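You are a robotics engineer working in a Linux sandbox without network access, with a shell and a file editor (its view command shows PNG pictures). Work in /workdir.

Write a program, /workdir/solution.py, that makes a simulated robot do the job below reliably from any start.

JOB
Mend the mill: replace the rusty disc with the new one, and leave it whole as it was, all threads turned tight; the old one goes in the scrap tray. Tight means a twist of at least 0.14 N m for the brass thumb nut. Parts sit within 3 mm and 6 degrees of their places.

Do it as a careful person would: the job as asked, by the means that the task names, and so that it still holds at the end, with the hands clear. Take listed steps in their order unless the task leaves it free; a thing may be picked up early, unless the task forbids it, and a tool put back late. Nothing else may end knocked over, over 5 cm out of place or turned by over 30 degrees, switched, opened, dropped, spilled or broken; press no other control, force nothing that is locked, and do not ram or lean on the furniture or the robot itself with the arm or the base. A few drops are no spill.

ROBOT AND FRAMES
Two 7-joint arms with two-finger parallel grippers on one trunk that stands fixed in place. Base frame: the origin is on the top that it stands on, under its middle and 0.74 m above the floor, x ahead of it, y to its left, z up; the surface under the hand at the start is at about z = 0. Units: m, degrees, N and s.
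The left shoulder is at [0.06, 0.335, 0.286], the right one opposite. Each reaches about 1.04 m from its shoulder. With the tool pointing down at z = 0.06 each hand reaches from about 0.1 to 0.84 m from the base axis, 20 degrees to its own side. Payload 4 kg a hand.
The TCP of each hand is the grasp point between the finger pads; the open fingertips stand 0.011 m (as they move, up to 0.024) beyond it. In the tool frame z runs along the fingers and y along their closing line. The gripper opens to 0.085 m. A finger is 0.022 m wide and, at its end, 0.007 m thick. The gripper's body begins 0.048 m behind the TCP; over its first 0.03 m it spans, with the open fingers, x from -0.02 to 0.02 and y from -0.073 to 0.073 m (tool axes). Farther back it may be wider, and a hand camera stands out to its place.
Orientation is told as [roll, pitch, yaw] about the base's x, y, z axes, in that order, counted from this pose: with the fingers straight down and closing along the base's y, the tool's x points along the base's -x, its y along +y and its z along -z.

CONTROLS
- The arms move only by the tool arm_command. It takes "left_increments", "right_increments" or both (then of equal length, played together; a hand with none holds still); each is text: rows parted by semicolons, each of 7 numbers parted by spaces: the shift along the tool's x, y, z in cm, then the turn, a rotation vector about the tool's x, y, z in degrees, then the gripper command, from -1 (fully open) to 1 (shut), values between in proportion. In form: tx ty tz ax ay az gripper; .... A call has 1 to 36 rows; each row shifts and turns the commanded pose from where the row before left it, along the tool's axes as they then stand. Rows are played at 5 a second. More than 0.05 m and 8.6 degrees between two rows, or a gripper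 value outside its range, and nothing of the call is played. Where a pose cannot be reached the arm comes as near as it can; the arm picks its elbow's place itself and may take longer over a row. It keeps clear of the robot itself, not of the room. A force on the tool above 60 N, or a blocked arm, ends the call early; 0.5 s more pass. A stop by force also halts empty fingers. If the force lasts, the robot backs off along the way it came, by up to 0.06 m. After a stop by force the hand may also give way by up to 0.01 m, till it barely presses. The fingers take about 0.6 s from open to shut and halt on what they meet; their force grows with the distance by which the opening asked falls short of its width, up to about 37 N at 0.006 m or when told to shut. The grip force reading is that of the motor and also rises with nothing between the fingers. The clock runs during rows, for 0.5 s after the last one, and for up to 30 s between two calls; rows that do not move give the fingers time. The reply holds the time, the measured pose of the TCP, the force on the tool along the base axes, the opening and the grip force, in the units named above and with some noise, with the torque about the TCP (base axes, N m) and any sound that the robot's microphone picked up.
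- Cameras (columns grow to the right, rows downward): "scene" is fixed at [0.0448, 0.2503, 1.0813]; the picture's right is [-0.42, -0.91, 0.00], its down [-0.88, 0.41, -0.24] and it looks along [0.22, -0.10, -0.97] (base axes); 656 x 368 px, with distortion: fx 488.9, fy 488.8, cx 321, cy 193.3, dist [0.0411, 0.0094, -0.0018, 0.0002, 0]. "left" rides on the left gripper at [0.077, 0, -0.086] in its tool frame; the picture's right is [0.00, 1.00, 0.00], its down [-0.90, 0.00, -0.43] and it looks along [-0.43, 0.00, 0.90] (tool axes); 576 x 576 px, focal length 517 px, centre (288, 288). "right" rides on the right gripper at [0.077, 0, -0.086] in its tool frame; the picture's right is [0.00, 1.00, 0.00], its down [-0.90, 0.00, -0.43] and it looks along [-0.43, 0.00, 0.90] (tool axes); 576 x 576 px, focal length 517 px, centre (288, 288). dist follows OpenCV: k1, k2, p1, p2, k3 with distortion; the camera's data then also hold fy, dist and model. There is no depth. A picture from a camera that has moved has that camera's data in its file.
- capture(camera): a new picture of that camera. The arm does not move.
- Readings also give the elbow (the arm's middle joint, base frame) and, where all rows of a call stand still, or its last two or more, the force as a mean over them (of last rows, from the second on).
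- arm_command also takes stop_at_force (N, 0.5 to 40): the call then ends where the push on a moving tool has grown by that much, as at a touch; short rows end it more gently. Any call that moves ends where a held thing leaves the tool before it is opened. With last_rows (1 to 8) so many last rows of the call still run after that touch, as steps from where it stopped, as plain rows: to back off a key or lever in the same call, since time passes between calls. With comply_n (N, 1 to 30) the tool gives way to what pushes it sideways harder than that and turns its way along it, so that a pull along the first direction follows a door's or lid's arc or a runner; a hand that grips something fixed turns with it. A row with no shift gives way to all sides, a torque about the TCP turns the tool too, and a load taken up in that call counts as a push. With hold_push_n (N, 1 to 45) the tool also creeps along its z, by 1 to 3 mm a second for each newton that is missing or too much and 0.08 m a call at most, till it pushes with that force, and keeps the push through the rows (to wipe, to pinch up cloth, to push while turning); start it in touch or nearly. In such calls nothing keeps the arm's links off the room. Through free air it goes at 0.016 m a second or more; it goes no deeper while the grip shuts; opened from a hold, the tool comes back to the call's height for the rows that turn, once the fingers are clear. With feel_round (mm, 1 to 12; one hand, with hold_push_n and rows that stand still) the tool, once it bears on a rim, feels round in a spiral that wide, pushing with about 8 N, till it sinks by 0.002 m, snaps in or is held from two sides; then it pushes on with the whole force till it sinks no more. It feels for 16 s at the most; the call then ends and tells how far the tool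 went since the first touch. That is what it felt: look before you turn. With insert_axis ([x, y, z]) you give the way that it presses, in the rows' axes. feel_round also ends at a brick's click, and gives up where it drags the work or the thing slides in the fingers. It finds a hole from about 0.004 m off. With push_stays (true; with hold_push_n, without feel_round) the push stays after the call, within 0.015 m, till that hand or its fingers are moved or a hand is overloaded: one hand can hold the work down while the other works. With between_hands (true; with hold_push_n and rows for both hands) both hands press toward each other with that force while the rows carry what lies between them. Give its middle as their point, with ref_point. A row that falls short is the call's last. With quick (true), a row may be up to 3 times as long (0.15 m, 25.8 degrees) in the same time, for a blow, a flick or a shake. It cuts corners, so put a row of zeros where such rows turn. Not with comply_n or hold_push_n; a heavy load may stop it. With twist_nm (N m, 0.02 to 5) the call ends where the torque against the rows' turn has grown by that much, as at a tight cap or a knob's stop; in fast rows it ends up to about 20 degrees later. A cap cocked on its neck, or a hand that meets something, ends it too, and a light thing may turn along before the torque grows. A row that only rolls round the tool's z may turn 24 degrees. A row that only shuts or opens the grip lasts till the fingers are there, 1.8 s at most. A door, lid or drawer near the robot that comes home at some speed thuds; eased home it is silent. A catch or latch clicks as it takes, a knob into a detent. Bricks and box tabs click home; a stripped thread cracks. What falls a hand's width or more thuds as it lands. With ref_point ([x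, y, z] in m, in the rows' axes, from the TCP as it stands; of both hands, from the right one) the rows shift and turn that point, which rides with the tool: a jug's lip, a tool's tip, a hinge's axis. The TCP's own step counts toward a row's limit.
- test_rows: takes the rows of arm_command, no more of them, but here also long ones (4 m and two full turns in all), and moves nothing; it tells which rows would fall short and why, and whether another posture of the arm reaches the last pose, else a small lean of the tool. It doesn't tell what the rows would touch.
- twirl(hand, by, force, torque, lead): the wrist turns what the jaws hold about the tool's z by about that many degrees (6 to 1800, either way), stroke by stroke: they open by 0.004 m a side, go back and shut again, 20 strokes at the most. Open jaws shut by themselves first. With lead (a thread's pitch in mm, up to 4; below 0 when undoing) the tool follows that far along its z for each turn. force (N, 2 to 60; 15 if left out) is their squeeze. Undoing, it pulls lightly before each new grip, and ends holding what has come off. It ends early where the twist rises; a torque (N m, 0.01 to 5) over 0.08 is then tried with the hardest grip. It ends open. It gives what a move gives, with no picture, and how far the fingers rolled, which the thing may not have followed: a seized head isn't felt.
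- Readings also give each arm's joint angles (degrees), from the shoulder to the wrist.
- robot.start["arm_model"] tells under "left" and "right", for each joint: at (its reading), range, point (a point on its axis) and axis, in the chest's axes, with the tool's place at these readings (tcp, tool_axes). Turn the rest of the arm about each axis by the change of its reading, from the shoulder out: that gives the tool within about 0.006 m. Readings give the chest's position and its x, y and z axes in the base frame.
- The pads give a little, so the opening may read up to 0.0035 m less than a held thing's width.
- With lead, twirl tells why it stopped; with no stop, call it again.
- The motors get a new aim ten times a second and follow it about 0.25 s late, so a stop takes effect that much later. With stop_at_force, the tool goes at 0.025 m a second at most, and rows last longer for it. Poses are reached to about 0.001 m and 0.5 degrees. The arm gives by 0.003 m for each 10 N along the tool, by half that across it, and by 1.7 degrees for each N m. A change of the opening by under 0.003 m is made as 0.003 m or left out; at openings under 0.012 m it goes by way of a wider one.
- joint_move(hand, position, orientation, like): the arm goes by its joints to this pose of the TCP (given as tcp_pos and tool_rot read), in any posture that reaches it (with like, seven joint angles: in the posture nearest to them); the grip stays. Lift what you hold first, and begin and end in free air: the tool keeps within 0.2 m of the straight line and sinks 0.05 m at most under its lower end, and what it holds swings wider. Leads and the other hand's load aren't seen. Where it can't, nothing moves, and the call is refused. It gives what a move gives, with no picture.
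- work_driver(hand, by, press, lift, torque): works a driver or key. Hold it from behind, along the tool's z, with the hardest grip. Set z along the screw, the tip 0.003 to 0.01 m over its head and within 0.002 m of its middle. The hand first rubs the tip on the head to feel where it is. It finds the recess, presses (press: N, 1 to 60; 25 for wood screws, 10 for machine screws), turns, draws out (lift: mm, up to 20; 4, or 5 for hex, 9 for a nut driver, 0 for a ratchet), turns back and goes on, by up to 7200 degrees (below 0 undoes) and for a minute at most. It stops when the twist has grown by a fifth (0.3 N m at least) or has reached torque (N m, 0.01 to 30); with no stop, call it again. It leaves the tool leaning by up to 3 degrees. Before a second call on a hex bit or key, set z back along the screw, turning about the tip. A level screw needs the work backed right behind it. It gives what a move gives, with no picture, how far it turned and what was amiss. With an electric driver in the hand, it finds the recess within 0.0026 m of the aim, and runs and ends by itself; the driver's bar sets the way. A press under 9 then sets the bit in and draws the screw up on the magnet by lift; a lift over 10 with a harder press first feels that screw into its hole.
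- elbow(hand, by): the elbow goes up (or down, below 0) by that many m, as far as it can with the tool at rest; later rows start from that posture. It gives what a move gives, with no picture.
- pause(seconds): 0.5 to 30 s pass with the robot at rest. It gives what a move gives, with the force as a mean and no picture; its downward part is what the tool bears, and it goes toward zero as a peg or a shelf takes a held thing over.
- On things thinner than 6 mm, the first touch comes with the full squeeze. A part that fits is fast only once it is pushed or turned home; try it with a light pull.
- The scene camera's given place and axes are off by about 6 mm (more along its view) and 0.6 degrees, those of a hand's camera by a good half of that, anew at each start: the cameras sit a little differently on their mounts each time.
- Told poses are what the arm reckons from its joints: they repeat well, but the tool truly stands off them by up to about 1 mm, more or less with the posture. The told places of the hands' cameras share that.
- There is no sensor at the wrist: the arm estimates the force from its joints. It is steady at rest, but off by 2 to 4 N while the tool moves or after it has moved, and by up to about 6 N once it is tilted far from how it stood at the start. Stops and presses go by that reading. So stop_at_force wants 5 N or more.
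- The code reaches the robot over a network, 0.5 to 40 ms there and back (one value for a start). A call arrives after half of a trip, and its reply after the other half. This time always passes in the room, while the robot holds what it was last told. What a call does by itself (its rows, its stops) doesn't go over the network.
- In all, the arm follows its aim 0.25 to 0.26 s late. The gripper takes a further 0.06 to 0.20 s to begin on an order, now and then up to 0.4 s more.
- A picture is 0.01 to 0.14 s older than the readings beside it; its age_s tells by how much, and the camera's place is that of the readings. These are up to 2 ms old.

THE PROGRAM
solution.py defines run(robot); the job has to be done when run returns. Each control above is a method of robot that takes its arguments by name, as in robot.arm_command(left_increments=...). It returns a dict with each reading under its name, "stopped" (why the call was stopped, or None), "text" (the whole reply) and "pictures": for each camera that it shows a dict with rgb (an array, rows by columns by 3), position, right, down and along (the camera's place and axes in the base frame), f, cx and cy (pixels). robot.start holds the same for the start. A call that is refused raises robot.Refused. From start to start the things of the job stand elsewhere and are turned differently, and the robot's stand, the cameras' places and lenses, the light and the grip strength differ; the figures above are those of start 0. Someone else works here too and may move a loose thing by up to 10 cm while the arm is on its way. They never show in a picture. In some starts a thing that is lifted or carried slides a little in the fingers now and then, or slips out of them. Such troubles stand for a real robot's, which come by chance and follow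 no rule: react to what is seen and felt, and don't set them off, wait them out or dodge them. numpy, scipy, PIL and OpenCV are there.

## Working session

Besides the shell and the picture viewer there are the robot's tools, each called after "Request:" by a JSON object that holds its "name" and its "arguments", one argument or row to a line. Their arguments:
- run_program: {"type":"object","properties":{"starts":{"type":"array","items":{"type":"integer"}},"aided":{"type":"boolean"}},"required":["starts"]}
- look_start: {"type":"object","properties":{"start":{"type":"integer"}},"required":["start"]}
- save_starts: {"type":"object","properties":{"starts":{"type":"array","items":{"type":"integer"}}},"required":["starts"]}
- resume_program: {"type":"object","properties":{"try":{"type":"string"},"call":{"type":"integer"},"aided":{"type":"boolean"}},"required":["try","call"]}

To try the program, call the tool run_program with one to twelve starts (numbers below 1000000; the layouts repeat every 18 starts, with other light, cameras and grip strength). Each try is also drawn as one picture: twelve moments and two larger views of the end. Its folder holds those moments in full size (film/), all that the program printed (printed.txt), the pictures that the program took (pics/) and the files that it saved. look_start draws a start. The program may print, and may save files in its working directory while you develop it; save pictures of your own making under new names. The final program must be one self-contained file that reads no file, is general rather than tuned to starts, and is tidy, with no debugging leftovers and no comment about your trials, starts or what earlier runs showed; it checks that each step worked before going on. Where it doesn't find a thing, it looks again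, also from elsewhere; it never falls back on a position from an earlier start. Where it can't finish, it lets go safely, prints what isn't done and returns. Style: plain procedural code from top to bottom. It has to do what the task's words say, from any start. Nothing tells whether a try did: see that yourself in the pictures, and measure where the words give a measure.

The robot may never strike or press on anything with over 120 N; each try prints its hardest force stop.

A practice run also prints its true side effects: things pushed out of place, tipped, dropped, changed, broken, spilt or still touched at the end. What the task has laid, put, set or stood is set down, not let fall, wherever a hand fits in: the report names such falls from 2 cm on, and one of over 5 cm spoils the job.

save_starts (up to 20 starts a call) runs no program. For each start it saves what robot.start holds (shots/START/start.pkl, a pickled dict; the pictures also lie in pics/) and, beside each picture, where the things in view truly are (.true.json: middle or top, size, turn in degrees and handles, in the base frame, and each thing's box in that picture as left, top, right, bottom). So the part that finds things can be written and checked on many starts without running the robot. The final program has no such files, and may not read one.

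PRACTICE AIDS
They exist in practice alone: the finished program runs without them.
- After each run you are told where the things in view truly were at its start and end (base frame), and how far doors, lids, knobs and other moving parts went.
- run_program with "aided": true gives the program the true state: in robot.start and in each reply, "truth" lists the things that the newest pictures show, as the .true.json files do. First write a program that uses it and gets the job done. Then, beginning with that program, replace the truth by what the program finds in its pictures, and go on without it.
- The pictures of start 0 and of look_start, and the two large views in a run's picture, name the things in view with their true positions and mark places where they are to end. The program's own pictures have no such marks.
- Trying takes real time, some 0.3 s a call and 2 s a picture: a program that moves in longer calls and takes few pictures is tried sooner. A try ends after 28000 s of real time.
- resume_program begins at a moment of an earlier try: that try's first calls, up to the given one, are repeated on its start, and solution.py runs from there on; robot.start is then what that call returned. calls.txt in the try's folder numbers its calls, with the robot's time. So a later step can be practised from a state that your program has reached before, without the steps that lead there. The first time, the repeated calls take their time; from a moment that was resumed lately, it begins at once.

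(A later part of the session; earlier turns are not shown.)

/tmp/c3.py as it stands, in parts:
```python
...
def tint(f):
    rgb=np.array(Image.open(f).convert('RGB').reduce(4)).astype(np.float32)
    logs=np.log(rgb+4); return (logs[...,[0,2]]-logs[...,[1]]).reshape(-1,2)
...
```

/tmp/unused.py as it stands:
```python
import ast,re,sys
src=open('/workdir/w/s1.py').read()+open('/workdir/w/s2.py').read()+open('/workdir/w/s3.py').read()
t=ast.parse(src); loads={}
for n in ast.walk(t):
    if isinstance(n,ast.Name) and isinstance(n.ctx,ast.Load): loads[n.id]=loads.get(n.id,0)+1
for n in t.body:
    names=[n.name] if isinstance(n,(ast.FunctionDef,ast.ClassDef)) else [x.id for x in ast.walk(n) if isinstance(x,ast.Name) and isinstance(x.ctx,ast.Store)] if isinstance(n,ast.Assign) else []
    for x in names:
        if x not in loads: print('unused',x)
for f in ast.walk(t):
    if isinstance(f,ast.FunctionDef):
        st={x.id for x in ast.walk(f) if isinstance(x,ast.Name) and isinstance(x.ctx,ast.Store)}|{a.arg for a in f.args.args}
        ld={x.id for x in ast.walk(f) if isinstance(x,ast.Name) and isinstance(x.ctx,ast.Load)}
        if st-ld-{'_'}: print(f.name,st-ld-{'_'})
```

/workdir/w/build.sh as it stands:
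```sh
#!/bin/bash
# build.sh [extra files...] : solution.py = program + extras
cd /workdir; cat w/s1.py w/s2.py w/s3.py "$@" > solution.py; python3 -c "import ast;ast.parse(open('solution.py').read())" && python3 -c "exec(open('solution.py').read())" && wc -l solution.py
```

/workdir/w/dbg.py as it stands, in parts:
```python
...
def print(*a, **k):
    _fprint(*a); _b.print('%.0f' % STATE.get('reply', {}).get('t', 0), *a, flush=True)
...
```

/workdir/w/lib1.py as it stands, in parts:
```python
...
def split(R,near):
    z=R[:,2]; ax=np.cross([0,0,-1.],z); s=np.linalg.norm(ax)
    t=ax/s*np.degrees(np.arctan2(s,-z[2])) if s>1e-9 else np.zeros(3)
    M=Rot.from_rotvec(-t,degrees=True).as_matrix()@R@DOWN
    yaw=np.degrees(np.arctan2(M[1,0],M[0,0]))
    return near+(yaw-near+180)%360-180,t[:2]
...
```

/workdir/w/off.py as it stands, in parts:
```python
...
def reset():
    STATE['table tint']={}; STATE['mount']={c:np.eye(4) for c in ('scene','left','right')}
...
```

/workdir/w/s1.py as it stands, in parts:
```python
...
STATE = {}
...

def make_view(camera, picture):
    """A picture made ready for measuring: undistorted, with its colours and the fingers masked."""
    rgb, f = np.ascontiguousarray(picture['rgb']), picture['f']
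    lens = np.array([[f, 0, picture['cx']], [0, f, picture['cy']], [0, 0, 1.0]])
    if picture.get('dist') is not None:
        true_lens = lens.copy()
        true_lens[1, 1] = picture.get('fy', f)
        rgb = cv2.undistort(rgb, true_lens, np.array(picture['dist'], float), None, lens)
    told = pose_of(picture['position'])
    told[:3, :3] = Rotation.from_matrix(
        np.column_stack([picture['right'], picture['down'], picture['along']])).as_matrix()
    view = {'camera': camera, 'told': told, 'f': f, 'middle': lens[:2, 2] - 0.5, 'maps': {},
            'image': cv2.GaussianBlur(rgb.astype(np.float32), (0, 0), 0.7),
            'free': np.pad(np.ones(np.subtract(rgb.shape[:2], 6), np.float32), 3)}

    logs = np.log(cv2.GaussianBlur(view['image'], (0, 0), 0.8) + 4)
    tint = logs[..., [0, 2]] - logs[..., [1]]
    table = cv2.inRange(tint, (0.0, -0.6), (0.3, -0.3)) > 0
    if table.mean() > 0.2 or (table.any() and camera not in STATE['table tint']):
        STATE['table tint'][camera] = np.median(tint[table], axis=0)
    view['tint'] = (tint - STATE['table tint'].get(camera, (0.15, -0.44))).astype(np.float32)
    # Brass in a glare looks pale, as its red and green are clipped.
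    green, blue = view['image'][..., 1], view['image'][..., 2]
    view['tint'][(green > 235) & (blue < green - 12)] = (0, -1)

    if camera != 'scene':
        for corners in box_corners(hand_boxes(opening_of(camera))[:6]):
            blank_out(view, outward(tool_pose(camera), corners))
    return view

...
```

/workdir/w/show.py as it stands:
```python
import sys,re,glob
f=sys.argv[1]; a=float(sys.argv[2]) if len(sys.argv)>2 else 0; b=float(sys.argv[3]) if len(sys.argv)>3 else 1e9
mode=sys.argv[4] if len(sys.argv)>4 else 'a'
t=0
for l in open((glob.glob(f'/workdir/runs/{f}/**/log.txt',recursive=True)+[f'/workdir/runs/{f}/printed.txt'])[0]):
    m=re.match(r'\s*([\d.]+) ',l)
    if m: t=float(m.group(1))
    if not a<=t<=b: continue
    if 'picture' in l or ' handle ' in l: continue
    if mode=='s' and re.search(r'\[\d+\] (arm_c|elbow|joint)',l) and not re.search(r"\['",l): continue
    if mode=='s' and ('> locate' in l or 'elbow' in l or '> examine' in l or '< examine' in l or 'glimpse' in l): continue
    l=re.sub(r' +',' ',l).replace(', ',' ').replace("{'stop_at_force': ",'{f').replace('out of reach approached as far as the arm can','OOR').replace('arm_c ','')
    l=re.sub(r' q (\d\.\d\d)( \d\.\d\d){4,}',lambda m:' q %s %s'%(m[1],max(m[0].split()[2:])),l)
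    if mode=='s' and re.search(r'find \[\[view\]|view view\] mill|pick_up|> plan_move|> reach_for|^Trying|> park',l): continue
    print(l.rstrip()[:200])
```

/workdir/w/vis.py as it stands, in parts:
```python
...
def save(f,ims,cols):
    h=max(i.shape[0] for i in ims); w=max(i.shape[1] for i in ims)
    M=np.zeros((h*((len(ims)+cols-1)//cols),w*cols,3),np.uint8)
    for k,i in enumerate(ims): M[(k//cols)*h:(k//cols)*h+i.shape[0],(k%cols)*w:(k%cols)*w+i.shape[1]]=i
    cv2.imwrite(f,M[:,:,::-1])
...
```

View /tmp/m2.png

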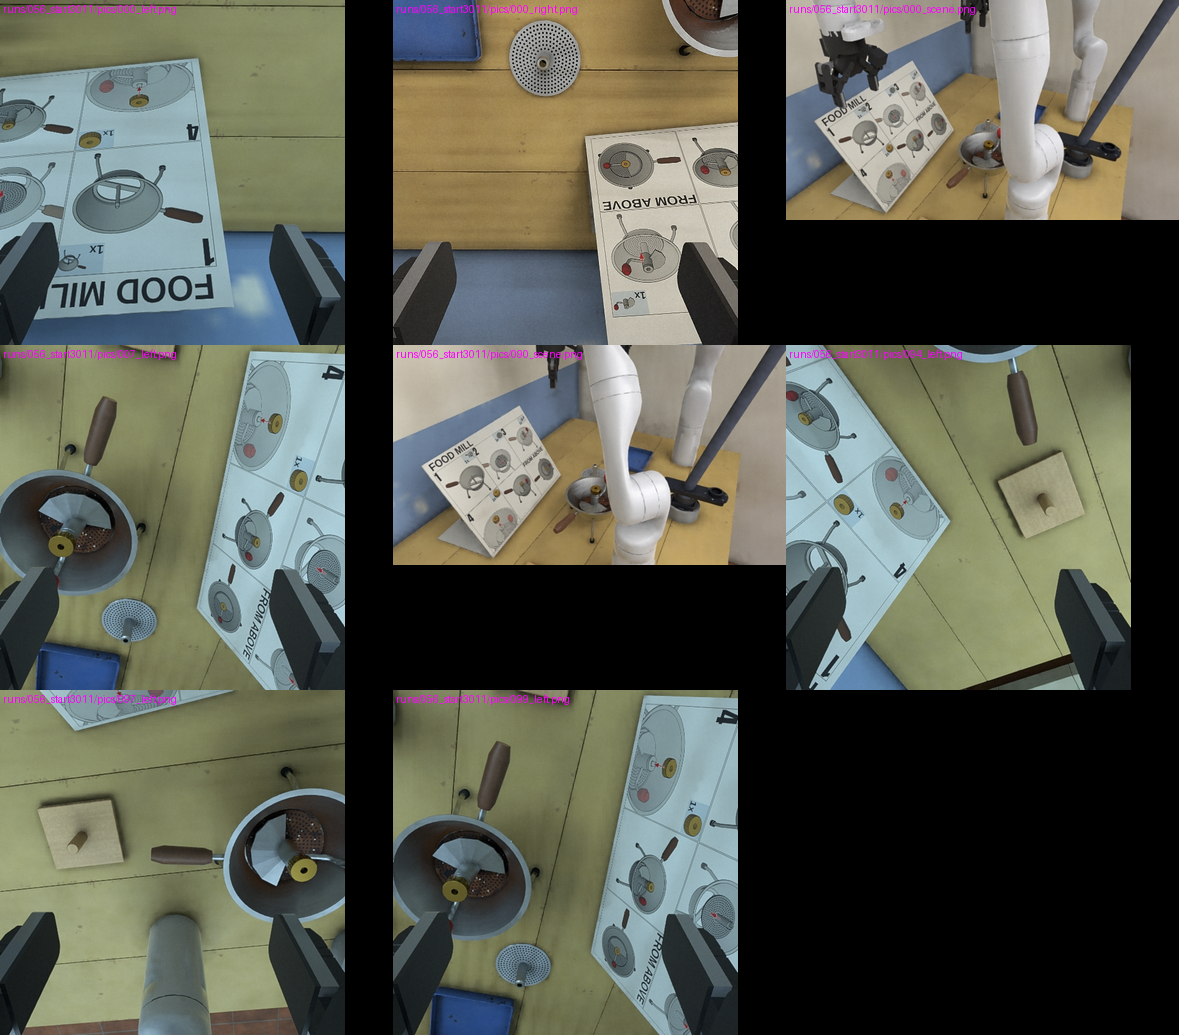

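```bash
cd /workdir && cp w/s1.py w/s1.py.bak16 && python3 - <<'E'
def sub(f,a,b):
    s=open(f).read(); assert s.count(a)==1,(f,a,s.count(a)); open(f,'w').write(s.replace(a,b))
sub('w/s1.py','''def make_view(camera, picture):''','''def table_tint(camera, tint):
    """The table's colour as this camera shows it. It is kept for views with little of the table in them."""
    # A warm or a cool cast hardly changes this measure of how yellow a thing is.
    yellowness = -tint @ (0.65, 1)
    table = (abs(yellowness - 0.36) < 0.16) & (abs(tint[..., 0] - 0.15) < 0.35)
    if table.mean() > 0.2 or (table.any() and camera not in STATE['table tint']):
        table = (abs(tint - np.quantile(tint[table], 0.5, axis=0, method='lower')) < 0.14).all(-1)
        STATE['table tint'][camera] = np.median(tint[table], axis=0)
    return STATE['table tint'].get(camera, (0.15, -0.44))


def make_view(camera, picture):''')
sub('w/s1.py','''    table = cv2.inRange(tint, (0.0, -0.6), (0.3, -0.3)) > 0
    if table.mean() > 0.2 or (table.any() and camera not in STATE['table tint']):
        STATE['table tint'][camera] = np.median(tint[table], axis=0)
    view['tint'] = (tint - STATE['table tint'].get(camera, (0.15, -0.44))).astype(np.float32)
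''','''    view['tint'] = (tint - table_tint(camera, tint)).astype(np.float32)
''')
E
cat > /tmp/c4.py <<'E'
import numpy as np, cv2, glob, os, pickle
from PIL import Image
def raw(f,gain=(1,1,1)):
    rgb=np.clip(np.array(Image.open(f).convert('RGB'))[::2,::2].astype(np.float32)*np.float32(gain),0,255)
    logs=np.log(cv2.GaussianBlur(rgb,(0,0),0.6)+4); return logs[...,[0,2]]-logs[...,[1]]
def old(t):
    m=cv2.inRange(t,(0.0,-0.6),(0.3,-0.3))>0; return np.median(t[m],0),m.mean()
def new(t,two=True):
    y=-t@(0.65,1); m=(abs(y-0.36)<0.16)&(abs(t[...,0]-0.15)<0.35); c=np.median(t[m],0)
    return (np.median(t[(abs(t-c)<0.14).all(-1)],0) if two else c),m.mean()
fs=sorted(glob.glob('shots/*/pics/000_*.png'))
Y=[];bad={}
for f in fs:
    t=raw(f); o,so=old(t); n,sn=new(t); n1,_=new(t,False); Y.append(-n@(0.65,1))
    if abs(o-n).max()>0.012 or abs(n1-n).max()>0.012: print(f,o.round(3),'%.2f'%so,n.round(3),n1.round(3),'%.2f'%sn)
    for name,g in (('cool',(0.76,1,1.2)),('warm',(1.25,1,0.85)),('green',(0.94,1,0.94)),('magenta',(1.06,1,1.06))):
        for two in (0,1):
            m,_=new(raw(f,g),two); e=abs(m-n-np.log(np.array(g)[[0,2]])*0.96).max(); bad.setdefault((name,two),[]).append(e)
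print('yellowness',np.round([np.mean(Y),np.std(Y),np.min(Y),np.max(Y)],3))
for k,v in bad.items(): print(k,np.round(np.percentile(v,[50,95,99,100]),3),(np.array(v)>0.03).sum())
E
timeout 500 python3 /tmp/c4.py
```

```text
shots/5047/pics/000_right.png [ 0.294 -0.512] 0.06 [ 0.315 -0.53 ] [ 0.315 -0.53 ] 0.51
yellowness [0.346 0.021 0.282 0.409]
('cool', 0) [0.003 0.005 0.005 0.029] 0
('cool', 1) [0.003 0.004 0.005 0.006] 0
('warm', 0) [0.004 0.004 0.032 0.13 ] 3
('warm', 1) [0.004 0.004 0.016 0.11 ] 2
('green', 0) [0.002 0.011 0.029 0.114] 3
('green', 1) [0.001 0.001 0.002 0.009] 0
('magenta', 0) [0.002 0.006 0.01  0.028] 0
('magenta', 1) [0.001 0.001 0.001 0.001] 0
```

```bash
cd /workdir && python3 - <<'E'
def sub(f,a,b):
    s=open(f).read(); assert s.count(a)==1,(f,a,s.count(a)); open(f,'w').write(s.replace(a,b))
sub('w/s1.py','''    if table.mean() > 0.2 or (table.any() and camera not in STATE['table tint']):
        table = (abs(tint - np.quantile(tint[table], 0.5, axis=0, method='lower')) < 0.14).all(-1)
''','''    if table.mean() > (0.2 if camera in STATE['table tint'] else 0.02):
        table = (abs(tint - np.median(tint[table], axis=0)) < 0.14).all(-1)
''')
E
cat > /tmp/c5.py <<'E'
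exec(open('/workdir/w/off.py').read())
from PIL import Image
def raw(f):
    rgb=np.array(Image.open(f).convert('RGB'))[::2,::2].astype(np.float32)
    logs=np.log(cv2.GaussianBlur(rgb,(0,0),0.6)+4); return logs[...,[0,2]]-logs[...,[1]]
for run in ('056_start3001','056_start3004','056_start3007','056_start3010','056_start3011','056_start3012'):
    reset(); O={}; D=[]; N={}
    for f in sorted(glob.glob(f'/workdir/runs/{run}/pics/*.png'))[3:]:
        cam=f[:-4].split('_')[-1]; t=raw(f); m=cv2.inRange(t,(0.0,-0.6),(0.3,-0.3))>0
        if m.mean()>0.2 or (m.any() and cam not in O): O[cam]=np.median(t[m],0)
        n=table_tint(cam,t); D.append(abs(n-O[cam]).max()); N.setdefault(cam,[]).append(n)
    print(run,len(D),np.round(np.percentile(D,[50,95,100]),3),{c:np.ptp(v,axis=0).round(3).tolist() for c,v in N.items()})
E
timeout 400 python3 /tmp/c5.py; w/build.sh w/dbg.py
```

```text
056_start3001 77 [0.    0.021 0.073] {'scene': [0.0, 0.0], 'left': [0.023000000044703484, 0.05700000002980232], 'right': [0.028999999165534973, 0.08500000089406967]}
056_start3004 90 [0.    0.001 0.002] {'scene': [0.0, 0.0], 'left': [0.027000000700354576, 0.05000000074505806], 'right': [0.02199999988079071, 0.052000001072883606]}
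056_start3007 98 [0.    0.001 0.025] {'scene': [0.0, 0.0], 'left': [0.024000000208616257, 0.04100000113248825], 'right': [0.020999999716877937, 0.039000000804662704]}
056_start3010 84 [0.    0.001 0.002] {'scene': [0.0, 0.0], 'left': [0.02199999988079071, 0.05900000035762787]}
056_start3011 40 [0.089 0.117 0.118] {'scene': [0.0010000000474974513, 0.0010000000474974513], 'left': [0.010999999940395355, 0.04399999976158142]}
056_start3012 91 [0.    0.002 0.01 ] {'scene': [0.0, 0.0], 'left': [0.029999999329447746, 0.061000000685453415], 'right': [0.032999999821186066, 0.09300000220537186]}
1703 solution.py
```

Request:
{"name": "run_program", "arguments": {
  "starts": [3011],
  "aided": true
}}

```text
start 3011: the program ran to its end; ended at 924 s after 343 calls; force stops 0; side effects: none; picture: runs/060_start3011/film.png
truly, at the start (base frame, m): food mill bowl middle [0.247, 0.201, 0.059], turned -100.0 degrees; new disc middle [0.34, -0.06, 0.025], turned -1.0 degrees; mill crank middle [0.233, 0.144, 0.098], turned -100.0 degrees; brass thumb nut middle [0.235, 0.157, 0.116], turned -100.0 degrees; rusty disc middle [0.235, 0.157, 0.075], turned -100.0 degrees; leaflet middle [0.531, 0.22, 0.133], turned -84.0 degrees; crank rest middle [0.27, 0.445, 0.03], turned -90.0 degrees
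truly, at the end (base frame, m): food mill bowl middle [0.246, 0.198, 0.059], turned -101.0 degrees; new disc middle [0.233, 0.155, 0.075], turned 26.0 degrees; mill crank middle [0.23, 0.141, 0.098], turned -103.0 degrees; brass thumb nut middle [0.233, 0.154, 0.116], turned -83.0 degrees; rusty disc middle [0.259, -0.229, 0.029], turned -38.0 degrees; scrap tray top [0.26, -0.23, 0.004], turned -90.0 degrees; leaflet middle [0.531, 0.22, 0.133], turned -84.0 degrees; crank rest middle [0.271, 0.445, 0.03], turned -90.0 degrees; scrap tray middle [0.26, -0.23, 0.011], turned -90.0 degrees
504 Trying again: the new disc slipped out of the fingers.
920 The mill is mended.
```

```bash
cd /workdir && w/build.sh && python3 /tmp/unused.py; awk 'length>110{print FILENAME": "FNR}' solution.py; grep -n -i "truth\|open(\|debug\|practice\|start [0-9]" solution.py; cp solution.py w/clean_061.py; grep -n -A10 "^def table_tint" solution.py
```

```text
1626 solution.py
204:def table_tint(camera, tint):
205-    """The table's colour as this camera shows it. It is kept for views with little of the table in them."""
206-    # A warm or a cool cast hardly changes this measure of how yellow a thing is.
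207-    yellowness = -tint @ (0.65, 1)
208-    table = (abs(yellowness - 0.36) < 0.16) & (abs(tint[..., 0] - 0.15) < 0.35)
209-    if table.mean() > (0.2 if camera in STATE['table tint'] else 0.02):
210-        table = (abs(tint - np.median(tint[table], axis=0)) < 0.14).all(-1)
211-        STATE['table tint'][camera] = np.median(tint[table], axis=0)
212-    return STATE['table tint'].get(camera, (0.15, -0.44))
213-
214-
```

Request:
{"name": "run_program", "arguments": {
  "starts": [3013,3014,3015,3016,3017,3018,3019,3020,3021,3022,3023,3024]
}}

```text
start 3013: the program ran to its end; ended at 862 s after 324 calls; force stops 0; side effects: none; picture: runs/061_start3013/film.png
truly, at the start (base frame, m): food mill bowl middle [0.336, 0.319, 0.059], turned -96.0 degrees; new disc middle [0.356, 0.058, 0.025], turned 34.0 degrees; mill crank middle [0.326, 0.262, 0.098], turned -96.0 degrees; brass thumb nut middle [0.327, 0.275, 0.116], turned -96.0 degrees; rusty disc middle [0.327, 0.275, 0.075], turned -96.0 degrees; scrap tray top [0.31, -0.13, 0.004], turned -90.0 degrees; scrap tray middle [0.31, -0.13, 0.011], turned -90.0 degrees; crank rest middle [0.32, 0.545, 0.03], turned -90.0 degrees; leaflet middle [0.606, 0.295, 0.133], turned -92.0 degrees
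truly, at the end (base frame, m): food mill bowl middle [0.334, 0.315, 0.059], turned -95.0 degrees; new disc middle [0.326, 0.27, 0.075], turned 48.0 degrees; mill crank middle [0.325, 0.257, 0.098], turned -95.0 degrees; brass thumb nut middle [0.326, 0.27, 0.116], turned 106.0 degrees; rusty disc middle [0.31, -0.129, 0.029], turned -24.0 degrees; scrap tray top [0.31, -0.13, 0.004], turned -90.0 degrees; leaflet middle [0.606, 0.295, 0.133], turned -92.0 degrees; crank rest middle [0.32, 0.545, 0.03], turned -90.0 degrees; scrap tray middle [0.31, -0.13, 0.011], turned -90.0 degrees
The mill is mended.

start 3014: the program ran to its end; ended at 896 s after 341 calls; force stops 0; side effects: none; picture: runs/061_start3014/film.png
truly, at the start (base frame, m): food mill bowl middle [0.3, 0.219, 0.059], turned -98.0 degrees; new disc middle [0.374, -0.02, 0.025], turned -126.0 degrees; mill crank middle [0.287, 0.163, 0.098], turned -98.0 degrees; brass thumb nut middle [0.289, 0.175, 0.116], turned -98.0 degrees; rusty disc middle [0.289, 0.176, 0.075], turned -98.0 degrees; scrap tray top [0.36, -0.23, 0.004], turned -90.0 degrees; leaflet middle [0.586, 0.105, 0.133], turned -95.0 degrees; crank rest middle [0.37, 0.445, 0.03], turned -90.0 degrees; scrap tray middle [0.36, -0.23, 0.011], turned -90.0 degrees
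truly, at the end (base frame, m): food mill bowl middle [0.299, 0.218, 0.059], turned -99.0 degrees; new disc middle [0.288, 0.174, 0.075], turned -117.0 degrees; mill crank middle [0.287, 0.161, 0.098], turned -98.0 degrees; brass thumb nut middle [0.288, 0.174, 0.116], turned 79.0 degrees; rusty disc middle [0.361, -0.229, 0.029], turned -54.0 degrees; scrap tray top [0.36, -0.23, 0.004], turned -90.0 degrees; crank rest middle [0.37, 0.445, 0.03], turned -90.0 degrees; scrap tray middle [0.36, -0.23, 0.011], turned -90.0 degrees; leaflet middle [0.586, 0.105, 0.133], turned -95.0 degrees
The mill is mended.

start 3015: the program ran to its end; ended at 840 s after 314 calls; force stops 0; side effects: none; picture: runs/061_start3015/film.png
truly, at the start (base frame, m): food mill bowl middle [0.337, 0.204, 0.059], turned -103.0 degrees; new disc middle [0.24, -0.025, 0.025], turned 88.0 degrees; mill crank middle [0.32, 0.149, 0.098], turned -103.0 degrees; brass thumb nut middle [0.323, 0.161, 0.116], turned -103.0 degrees; rusty disc middle [0.323, 0.161, 0.075], turned -103.0 degrees; scrap tray top [0.31, -0.18, 0.004], turned -90.0 degrees; leaflet middle [0.603, 0.151, 0.133], turned -97.0 degrees; crank rest middle [0.32, 0.495, 0.03], turned -90.0 degrees; scrap tray middle [0.31, -0.18, 0.011], turned -90.0 degrees
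truly, at the end (base frame, m): food mill bowl middle [0.334, 0.2, 0.059], turned -102.0 degrees; new disc middle [0.32, 0.157, 0.075], turned 122.0 degrees; mill crank middle [0.317, 0.144, 0.098], turned -103.0 degrees; brass thumb nut middle [0.32, 0.157, 0.116], turned 135.0 degrees; rusty disc middle [0.311, -0.18, 0.029], turned -134.0 degrees; scrap tray top [0.31, -0.18, 0.004], turned -90.0 degrees; crank rest middle [0.32, 0.495, 0.03], turned -90.0 degrees; scrap tray middle [0.31, -0.18, 0.011], turned -90.0 degrees; leaflet middle [0.603, 0.151, 0.133], turned -97.0 degrees
The mill is mended.

start 3016: the program ran to its end; ended at 850 s after 318 calls; force stops 0; side effects: none; picture: runs/061_start3016/film.png
truly, at the start (base frame, m): food mill bowl middle [0.283, 0.188, 0.059], turned -112.0 degrees; new disc middle [0.412, -0.065, 0.025], turned 106.0 degrees; mill crank middle [0.257, 0.136, 0.098], turned -112.0 degrees; brass thumb nut middle [0.262, 0.148, 0.116], turned -112.0 degrees; rusty disc middle [0.262, 0.148, 0.075], turned -112.0 degrees; scrap tray top [0.36, -0.23, 0.004], turned -90.0 degrees; leaflet middle [0.615, 0.058, 0.133], turned -88.0 degrees; crank rest middle [0.37, 0.445, 0.03], turned -90.0 degrees; scrap tray middle [0.36, -0.23, 0.011], turned -90.0 degrees
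truly, at the end (base frame, m): food mill bowl middle [0.282, 0.188, 0.059], turned -112.0 degrees; new disc middle [0.26, 0.149, 0.075], turned 118.0 degrees; mill crank middle [0.255, 0.136, 0.098], turned -114.0 degrees; brass thumb nut middle [0.26, 0.148, 0.116], turned 122.0 degrees; rusty disc middle [0.361, -0.23, 0.029], turned -76.0 degrees; scrap tray top [0.36, -0.23, 0.004], turned -90.0 degrees; crank rest middle [0.37, 0.446, 0.03], turned -90.0 degrees; scrap tray middle [0.36, -0.23, 0.011], turned -90.0 degrees
The mill is mended.

start 3017: the program ran to its end; ended at 862 s after 321 calls; force stops 0; side effects: none; picture: runs/061_start3017/film.png
truly, at the start (base frame, m): food mill bowl middle [0.301, 0.284, 0.059], turned -123.0 degrees; new disc middle [0.301, 0.039, 0.025], turned -87.0 degrees; mill crank middle [0.265, 0.239, 0.098], turned -123.0 degrees; brass thumb nut middle [0.272, 0.249, 0.116], turned -123.0 degrees; rusty disc middle [0.273, 0.249, 0.075], turned -123.0 degrees; scrap tray top [0.31, -0.13, 0.004], turned -90.0 degrees; leaflet middle [0.591, 0.22, 0.133], turned -94.0 degrees; scrap tray middle [0.31, -0.13, 0.011], turned -90.0 degrees; crank rest middle [0.32, 0.545, 0.03], turned -90.0 degrees
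truly, at the end (base frame, m): food mill bowl middle [0.298, 0.283, 0.059], turned -126.0 degrees; new disc middle [0.268, 0.25, 0.075], turned -62.0 degrees; mill crank middle [0.26, 0.239, 0.098], turned -125.0 degrees; brass thumb nut middle [0.268, 0.249, 0.116], turned 116.0 degrees; rusty disc middle [0.311, -0.129, 0.029], turned -66.0 degrees; scrap tray top [0.31, -0.13, 0.004], turned -90.0 degrees; leaflet middle [0.591, 0.22, 0.133], turned -94.0 degrees; crank rest middle [0.32, 0.546, 0.03], turned -90.0 degrees; scrap tray middle [0.31, -0.13, 0.011], turned -90.0 degrees
The mill is mended.

start 3018: the program ran to its end; ended at 829 s after 309 calls; force stops 0; side effects: none; picture: runs/061_start3018/film.png
truly, at the start (base frame, m): food mill bowl middle [0.291, 0.21, 0.059], turned -64.0 degrees; new disc middle [0.26, -0.045, 0.025], turned -106.0 degrees; mill crank middle [0.312, 0.156, 0.098], turned -64.0 degrees; brass thumb nut middle [0.306, 0.167, 0.116], turned -64.0 degrees; rusty disc middle [0.306, 0.167, 0.075], turned -64.0 degrees; scrap tray top [0.36, -0.23, 0.004], turned -90.0 degrees; crank rest middle [0.37, 0.445, 0.03], turned -90.0 degrees; leaflet middle [0.638, 0.179, 0.133], turned -91.0 degrees; scrap tray middle [0.36, -0.23, 0.011], turned -90.0 degrees
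truly, at the end (base frame, m): food mill bowl middle [0.291, 0.206, 0.059], turned -66.0 degrees; new disc middle [0.305, 0.163, 0.075], turned -82.0 degrees; mill crank middle [0.31, 0.15, 0.098], turned -68.0 degrees; brass thumb nut middle [0.305, 0.163, 0.116], turned -113.0 degrees; rusty disc middle [0.361, -0.23, 0.029], turned -28.0 degrees; scrap tray top [0.36, -0.23, 0.004], turned -90.0 degrees; crank rest middle [0.37, 0.446, 0.03], turned -90.0 degrees; scrap tray middle [0.36, -0.23, 0.011], turned -90.0 degrees; leaflet middle [0.638, 0.179, 0.133], turned -91.0 degrees
The mill is mended.

start 3019: the program ran to its end; ended at 980 s after 357 calls; force stops 0; side effects: none; picture: runs/061_start3019/film.png
truly, at the start (base frame, m): food mill bowl middle [0.267, 0.222, 0.059], turned -81.0 degrees; new disc middle [0.313, -0.035, 0.025], turned -82.0 degrees; mill crank middle [0.272, 0.164, 0.098], turned -81.0 degrees; brass thumb nut middle [0.27, 0.177, 0.116], turned -81.0 degrees; rusty disc middle [0.27, 0.177, 0.075], turned -81.0 degrees; scrap tray top [0.26, -0.23, 0.004], turned -90.0 degrees; leaflet middle [0.53, 0.176, 0.133], turned -94.0 degrees; scrap tray middle [0.26, -0.23, 0.011], turned -90.0 degrees; crank rest middle [0.27, 0.445, 0.03], turned -90.0 degrees
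truly, at the end (base frame, m): food mill bowl middle [0.266, 0.218, 0.059], turned -84.0 degrees; new disc middle [0.267, 0.173, 0.075], turned -60.0 degrees; mill crank middle [0.268, 0.16, 0.098], turned -85.0 degrees; brass thumb nut middle [0.266, 0.173, 0.116], turned 134.0 degrees; rusty disc middle [0.26, -0.23, 0.029], turned -36.0 degrees; scrap tray top [0.26, -0.23, 0.004], turned -90.0 degrees; leaflet middle [0.53, 0.176, 0.133], turned -94.0 degrees; crank rest middle [0.27, 0.445, 0.03], turned -90.0 degrees; scrap tray middle [0.26, -0.23, 0.011], turned -90.0 degrees
Trying again: the crank slipped out of the fingers.
The mill is mended.

start 3020: the program ran to its end; ended at 847 s after 318 calls; force stops 0; side effects: none; picture: runs/061_start3020/film.png
truly, at the start (base frame, m): food mill bowl middle [0.292, 0.206, 0.059], turned -120.0 degrees; new disc middle [0.276, -0.048, 0.025], turned 85.0 degrees; mill crank middle [0.259, 0.158, 0.098], turned -120.0 degrees; brass thumb nut middle [0.265, 0.169, 0.116], turned -120.0 degrees; rusty disc middle [0.265, 0.169, 0.075], turned -120.0 degrees; scrap tray top [0.36, -0.23, 0.004], turned -90.0 degrees; crank rest middle [0.37, 0.445, 0.03], turned -90.0 degrees; scrap tray middle [0.36, -0.23, 0.011], turned -90.0 degrees; leaflet middle [0.655, 0.179, 0.133], turned -96.0 degrees
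truly, at the end (base frame, m): food mill bowl middle [0.29, 0.205, 0.059], turned -122.0 degrees; new disc middle [0.263, 0.169, 0.075], turned 98.0 degrees; mill crank middle [0.256, 0.157, 0.098], turned -123.0 degrees; brass thumb nut middle [0.263, 0.169, 0.116], turned 120.0 degrees; rusty disc middle [0.36, -0.23, 0.029], turned -75.0 degrees; scrap tray top [0.36, -0.23, 0.004], turned -90.0 degrees; crank rest middle [0.37, 0.446, 0.03], turned -90.0 degrees; scrap tray middle [0.36, -0.23, 0.011], turned -90.0 degrees; leaflet middle [0.655, 0.179, 0.133], turned -96.0 degrees
The mill is mended.

start 3021: the program ran to its end; ended at 818 s after 310 calls; force stops 0; side effects: none; picture: runs/061_start3021/film.png
truly, at the start (base frame, m): food mill bowl middle [0.366, 0.262, 0.059], turned -105.0 degrees; new disc middle [0.377, 0.016, 0.025], turned -125.0 degrees; mill crank middle [0.347, 0.207, 0.098], turned -105.0 degrees; brass thumb nut middle [0.35, 0.219, 0.116], turned -105.0 degrees; rusty disc middle [0.35, 0.219, 0.075], turned -105.0 degrees; scrap tray top [0.36, -0.18, 0.004], turned -90.0 degrees; scrap tray middle [0.36, -0.18, 0.011], turned -90.0 degrees; crank rest middle [0.37, 0.495, 0.03], turned -90.0 degrees; leaflet middle [0.658, 0.264, 0.133], turned -89.0 degrees
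truly, at the end (base frame, m): food mill bowl middle [0.366, 0.262, 0.059], turned -105.0 degrees; new disc middle [0.351, 0.22, 0.075], turned -110.0 degrees; mill crank middle [0.347, 0.206, 0.098], turned -106.0 degrees; brass thumb nut middle [0.35, 0.219, 0.116], turned 111.0 degrees; rusty disc middle [0.36, -0.18, 0.029], turned -76.0 degrees; scrap tray top [0.36, -0.18, 0.004], turned -90.0 degrees; crank rest middle [0.371, 0.495, 0.03], turned -90.0 degrees; scrap tray middle [0.36, -0.18, 0.011], turned -90.0 degrees; leaflet middle [0.658, 0.264, 0.133], turned -89.0 degrees
The mill is mended.

start 3022: the program ran to its end; ended at 892 s after 334 calls; force stops 0; side effects: none; picture: runs/061_start3022/film.png
truly, at the start (base frame, m): food mill bowl middle [0.348, 0.217, 0.059], turned -76.0 degrees; new disc middle [0.28, -0.048, 0.025], turned 71.0 degrees; mill crank middle [0.358, 0.16, 0.098], turned -76.0 degrees; brass thumb nut middle [0.355, 0.172, 0.116], turned -76.0 degrees; rusty disc middle [0.355, 0.172, 0.075], turned -76.0 degrees; scrap tray top [0.36, -0.23, 0.004], turned -90.0 degrees; leaflet middle [0.623, 0.103, 0.133], turned -88.0 degrees; scrap tray middle [0.36, -0.23, 0.011], turned -90.0 degrees; crank rest middle [0.37, 0.445, 0.03], turned -90.0 degrees
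truly, at the end (base frame, m): food mill bowl middle [0.348, 0.215, 0.059], turned -78.0 degrees; new disc middle [0.354, 0.171, 0.075], turned 63.0 degrees; mill crank middle [0.356, 0.157, 0.098], turned -78.0 degrees; brass thumb nut middle [0.353, 0.17, 0.116], turned -173.0 degrees; rusty disc middle [0.36, -0.23, 0.029], turned -118.0 degrees; scrap tray top [0.36, -0.23, 0.004], turned -90.0 degrees; crank rest middle [0.37, 0.445, 0.03], turned -90.0 degrees; scrap tray middle [0.36, -0.23, 0.011], turned -90.0 degrees
Trying again: the new disc is not where it was.
The mill is mended.

start 3023: the program ran to its end; ended at 833 s after 310 calls; force stops 0; side effects: none; picture: runs/061_start3023/film.png
truly, at the start (base frame, m): food mill bowl middle [0.32, 0.188, 0.059], turned -129.0 degrees; new disc middle [0.214, -0.067, 0.025], turned -13.0 degrees; mill crank middle [0.28, 0.145, 0.098], turned -129.0 degrees; brass thumb nut middle [0.288, 0.155, 0.116], turned -129.0 degrees; rusty disc middle [0.288, 0.156, 0.075], turned -129.0 degrees; scrap tray top [0.36, -0.23, 0.004], turned -90.0 degrees; leaflet middle [0.635, 0.251, 0.133], turned -80.0 degrees; crank rest middle [0.37, 0.445, 0.03], turned -90.0 degrees; scrap tray middle [0.36, -0.23, 0.011], turned -90.0 degrees
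truly, at the end (base frame, m): food mill bowl middle [0.319, 0.187, 0.059], turned -131.0 degrees; new disc middle [0.286, 0.156, 0.075], turned -109.0 degrees; mill crank middle [0.278, 0.145, 0.098], turned -131.0 degrees; brass thumb nut middle [0.286, 0.155, 0.116], turned 125.0 degrees; rusty disc middle [0.36, -0.23, 0.029], turned -73.0 degrees; scrap tray top [0.36, -0.23, 0.004], turned -90.0 degrees; scrap tray middle [0.36, -0.23, 0.011], turned -90.0 degrees; crank rest middle [0.37, 0.445, 0.03], turned -90.0 degrees; leaflet middle [0.635, 0.251, 0.133], turned -80.0 degrees
The mill is mended.

start 3024: the program ran to its end; ended at 913 s after 344 calls; force stops 0; side effects: none; picture: runs/061_start3024/film.png
truly, at the start (base frame, m): food mill bowl middle [0.274, 0.275, 0.059], turned -95.0 degrees; new disc middle [0.348, 0.004, 0.025], turned 13.0 degrees; mill crank middle [0.264, 0.218, 0.098], turned -95.0 degrees; brass thumb nut middle [0.265, 0.231, 0.116], turned -95.0 degrees; rusty disc middle [0.265, 0.231, 0.075], turned -95.0 degrees; scrap tray top [0.31, -0.18, 0.004], turned -90.0 degrees; scrap tray middle [0.31, -0.18, 0.011], turned -90.0 degrees; crank rest middle [0.32, 0.495, 0.03], turned -90.0 degrees; leaflet middle [0.596, 0.288, 0.133], turned -98.0 degrees
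truly, at the end (base frame, m): food mill bowl middle [0.272, 0.273, 0.059], turned -96.0 degrees; new disc middle [0.263, 0.229, 0.075], turned 45.0 degrees; mill crank middle [0.261, 0.216, 0.098], turned -97.0 degrees; brass thumb nut middle [0.263, 0.229, 0.116], turned 154.0 degrees; rusty disc middle [0.311, -0.179, 0.029], turned -43.0 degrees; scrap tray top [0.31, -0.18, 0.004], turned -90.0 degrees; leaflet middle [0.596, 0.288, 0.133], turned -98.0 degrees; crank rest middle [0.321, 0.496, 0.03], turned -90.0 degrees; scrap tray middle [0.31, -0.18, 0.011], turned -90.0 degrees
Trying again: the new disc is not where it was.
The mill is mended.
```

```bash
cd /workdir && cmp solution.py w/clean_061.py && echo "solution.py is the tested file"; python3 - <<'E'
from PIL import Image
import glob
ds=sorted(glob.glob('runs/061_start*'))
W=Image.new('RGB',(3*600,4*356))
for i,d in enumerate(ds):
    im=Image.open(d+'/film.png').convert('RGB'); w,h=im.size
    W.paste(im.crop((0,620,640,980)).resize((600,338)),((i%3)*600,(i//3)*356))
W.save('/tmp/ends.png')
E
python3 w/show.py 060_start3011 860 930 a | grep -E "twirl|arm_c|\] [lr] " | cut -c1-330 | tail -12; for d in runs/061_start*; do echo -n "$(grep -c twirl $d/calls.txt) "; done; echo; grep -il "crack\|leant\|ram" runs/061_start*/{calls,printed}.txt
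```

```text
solution.py is the tested file
 885.9 [327] twirl l 1 {'by': 360 'lead': 1.25 'torque': 0.16} [233.3 154.8 135.0] [0.1 0.0 26.6] F [1.3 0.6 1.1] Tz -0.21 w 0.0445 q [-8 21 -66 134 30 41 72] e [206 361 679] ['fingers rolled: 322.0' 
 887.1 [328] l 1 [233.3 154.8 134.9] [0.1 0.0 26.6] F [1.3 0.6 1.1] Tz -0.22 w 0.0413 q [-8 21 -66 134 30 41 72] e [206 361 679]
 890.6 [330] l 13 [232.4 154.5 135.4] [0.0 0.0 133.5] F [2.8 1.8 0.0] Tz -0.14 w 0.0413 q [13 11 -36 135 12 36 -12] e [142 316 698]
 893.0 [331] l 9 [232.5 154.4 135.7] [0.1 0.1 -166.7] F [0.9 2.5 0.9] Tz -0.22 w 0.0413 q [24 10 -23 135 6 35 -66] e [127 306 701]
 904.6 [332] twirl l 1 {'by': 30 'lead': 1.25 'torque': 0.16} [232.4 154.5 135.6] [0.1 0.1 -167.4] F [-2.0 1.2 1.4] Tz -0.19 w 0.0452 q [24 10 -23 135 6 35 -65] e [127 306 701] ['fingers rolled: 0.0' 
 905.9 [333] l 1 [232.4 154.5 135.6] [0.1 0.1 -167.4] F [-2.0 1.1 1.4] Tz -0.18 w 0.0421 q [24 10 -23 135 6 35 -65] e [127 306 701]
 908.4 [335] l 8 [231.3 154.8 135.4] [-0.1 0.1 133.0] F [2.1 1.1 1.8] Tz -0.04 w 0.0421 q [14 11 -34 135 11 35 -11] e [137 316 698]
 910.7 [336] l 9 [231.2 154.8 135.1] [0.1 0.0 -166.6] F [1.8 1.7 -1.3] Tz -0.2 w 0.0421 q [25 9 -21 135 6 35 -66] e [126 305 701]
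 912.3 [337] l 1 [231.6 154.2 135.1] [0.1 0.0 -166.6] F [1.8 2.4 -0.8] Tz -0.2 w 0.03 q [25 10 -21 135 6 35 -66] e [127 304 700]
 914.7 [338] l 9 [231.8 154.4 133.9] [0.0 0.1 173.4] F [-0.1 1.1 6.9] Tz 0.07 w 0.0293 q [22 10 -25 135 8 35 -48] e [130 306 700]
 916.2 [339] l 1 [231.8 154.5 133.9] [0.0 0.1 173.4] F [0.4 0.3 1.2] Tz -0.01 w 0.0425 q [22 10 -25 135 8 35 -48] e [130 306 700]
 920.5 [341] l 17 {f10} [231.7 154.3 212.4] [0.0 0.2 173.4] F [2.1 1.2 -0.5] Tz -0.27 w 0.0425 q [19 0 -25 126 0 53 -38] e [54 338 707]
8 8 7 7 7 7 7 7 7 7 7 7 
```

View /tmp/ends.png

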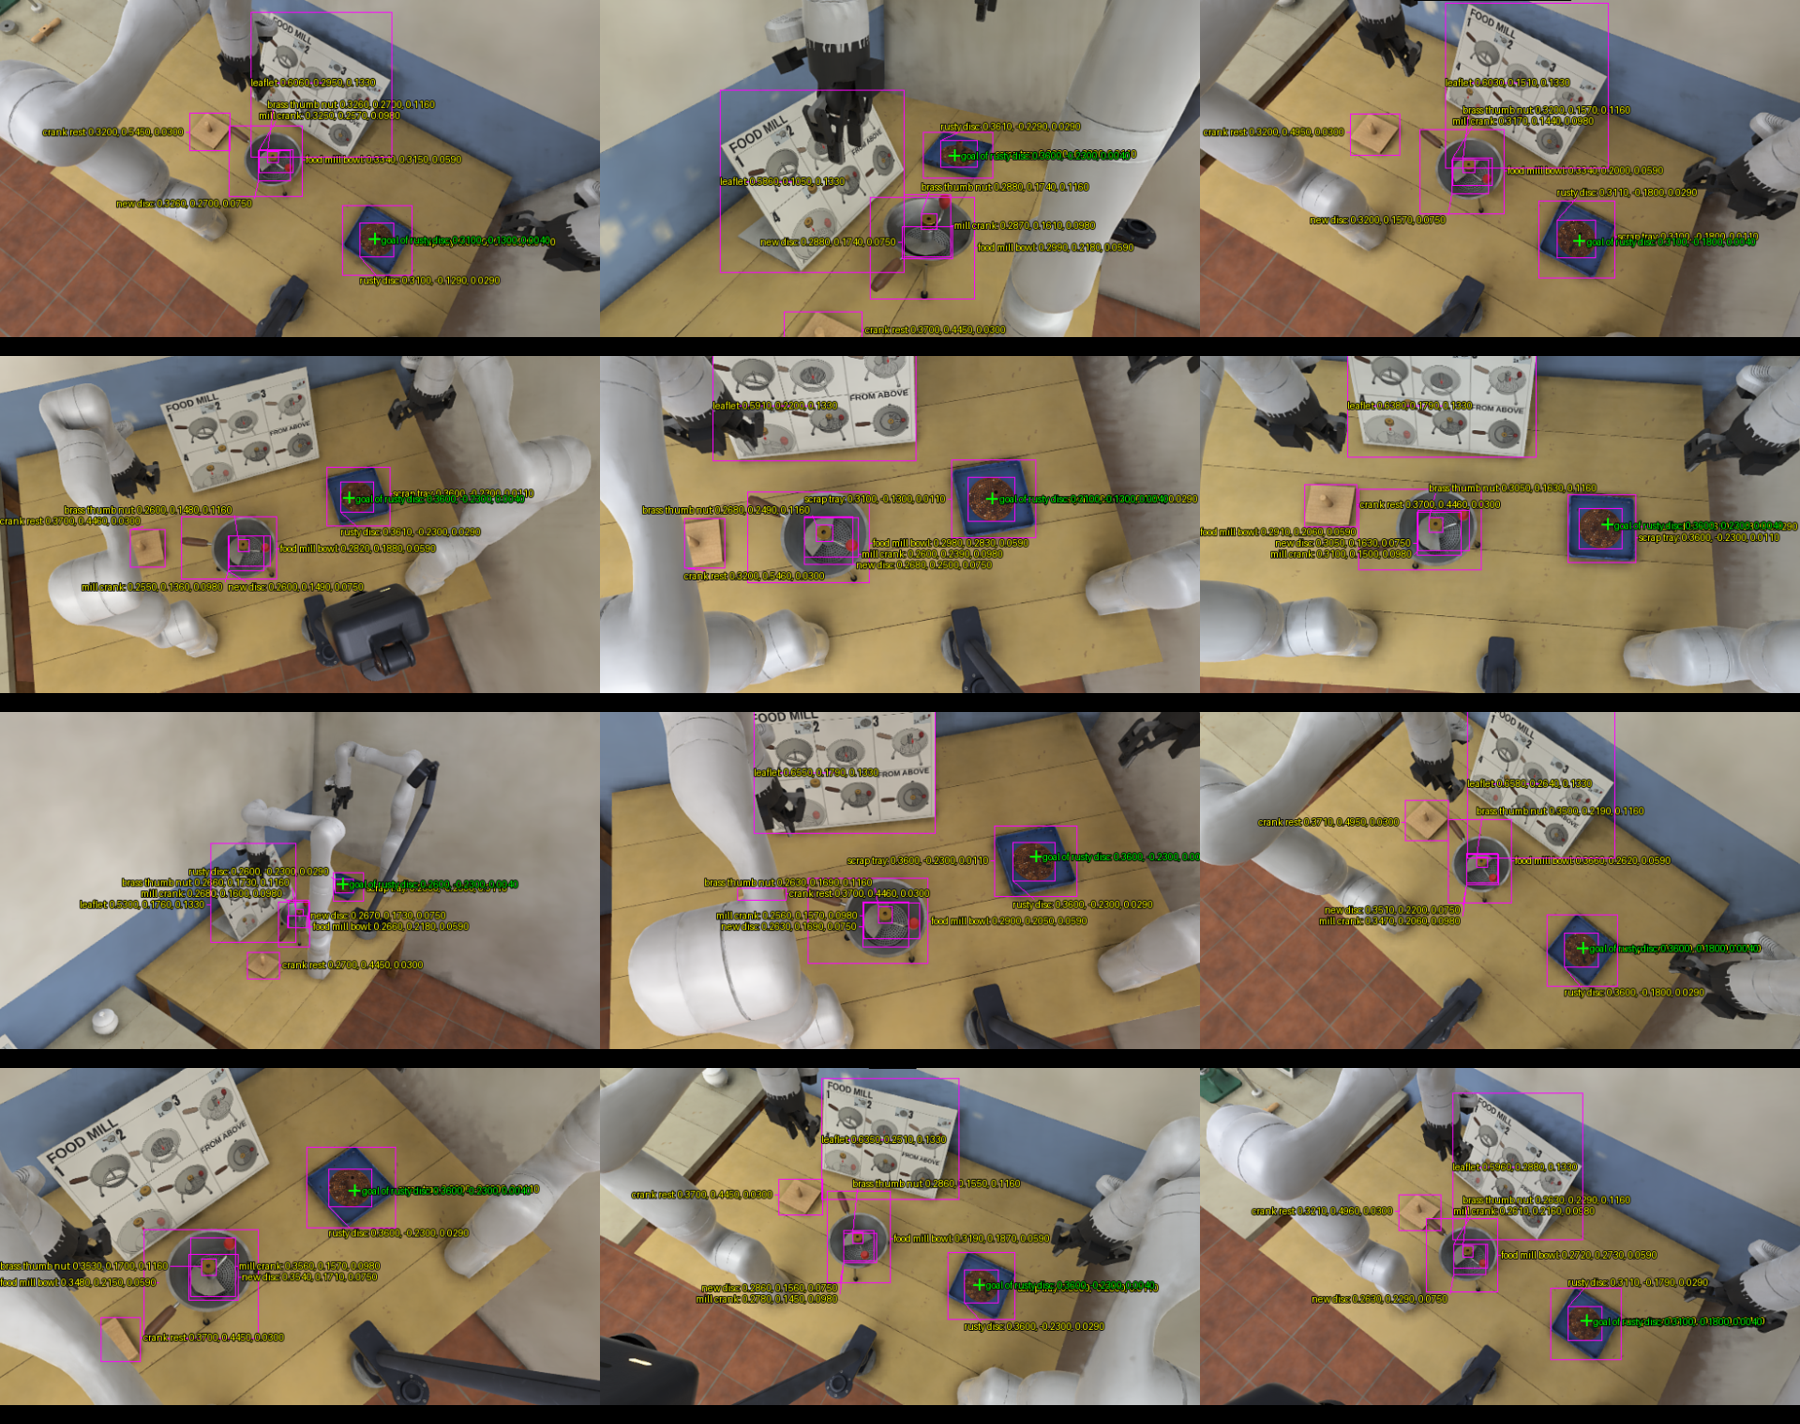

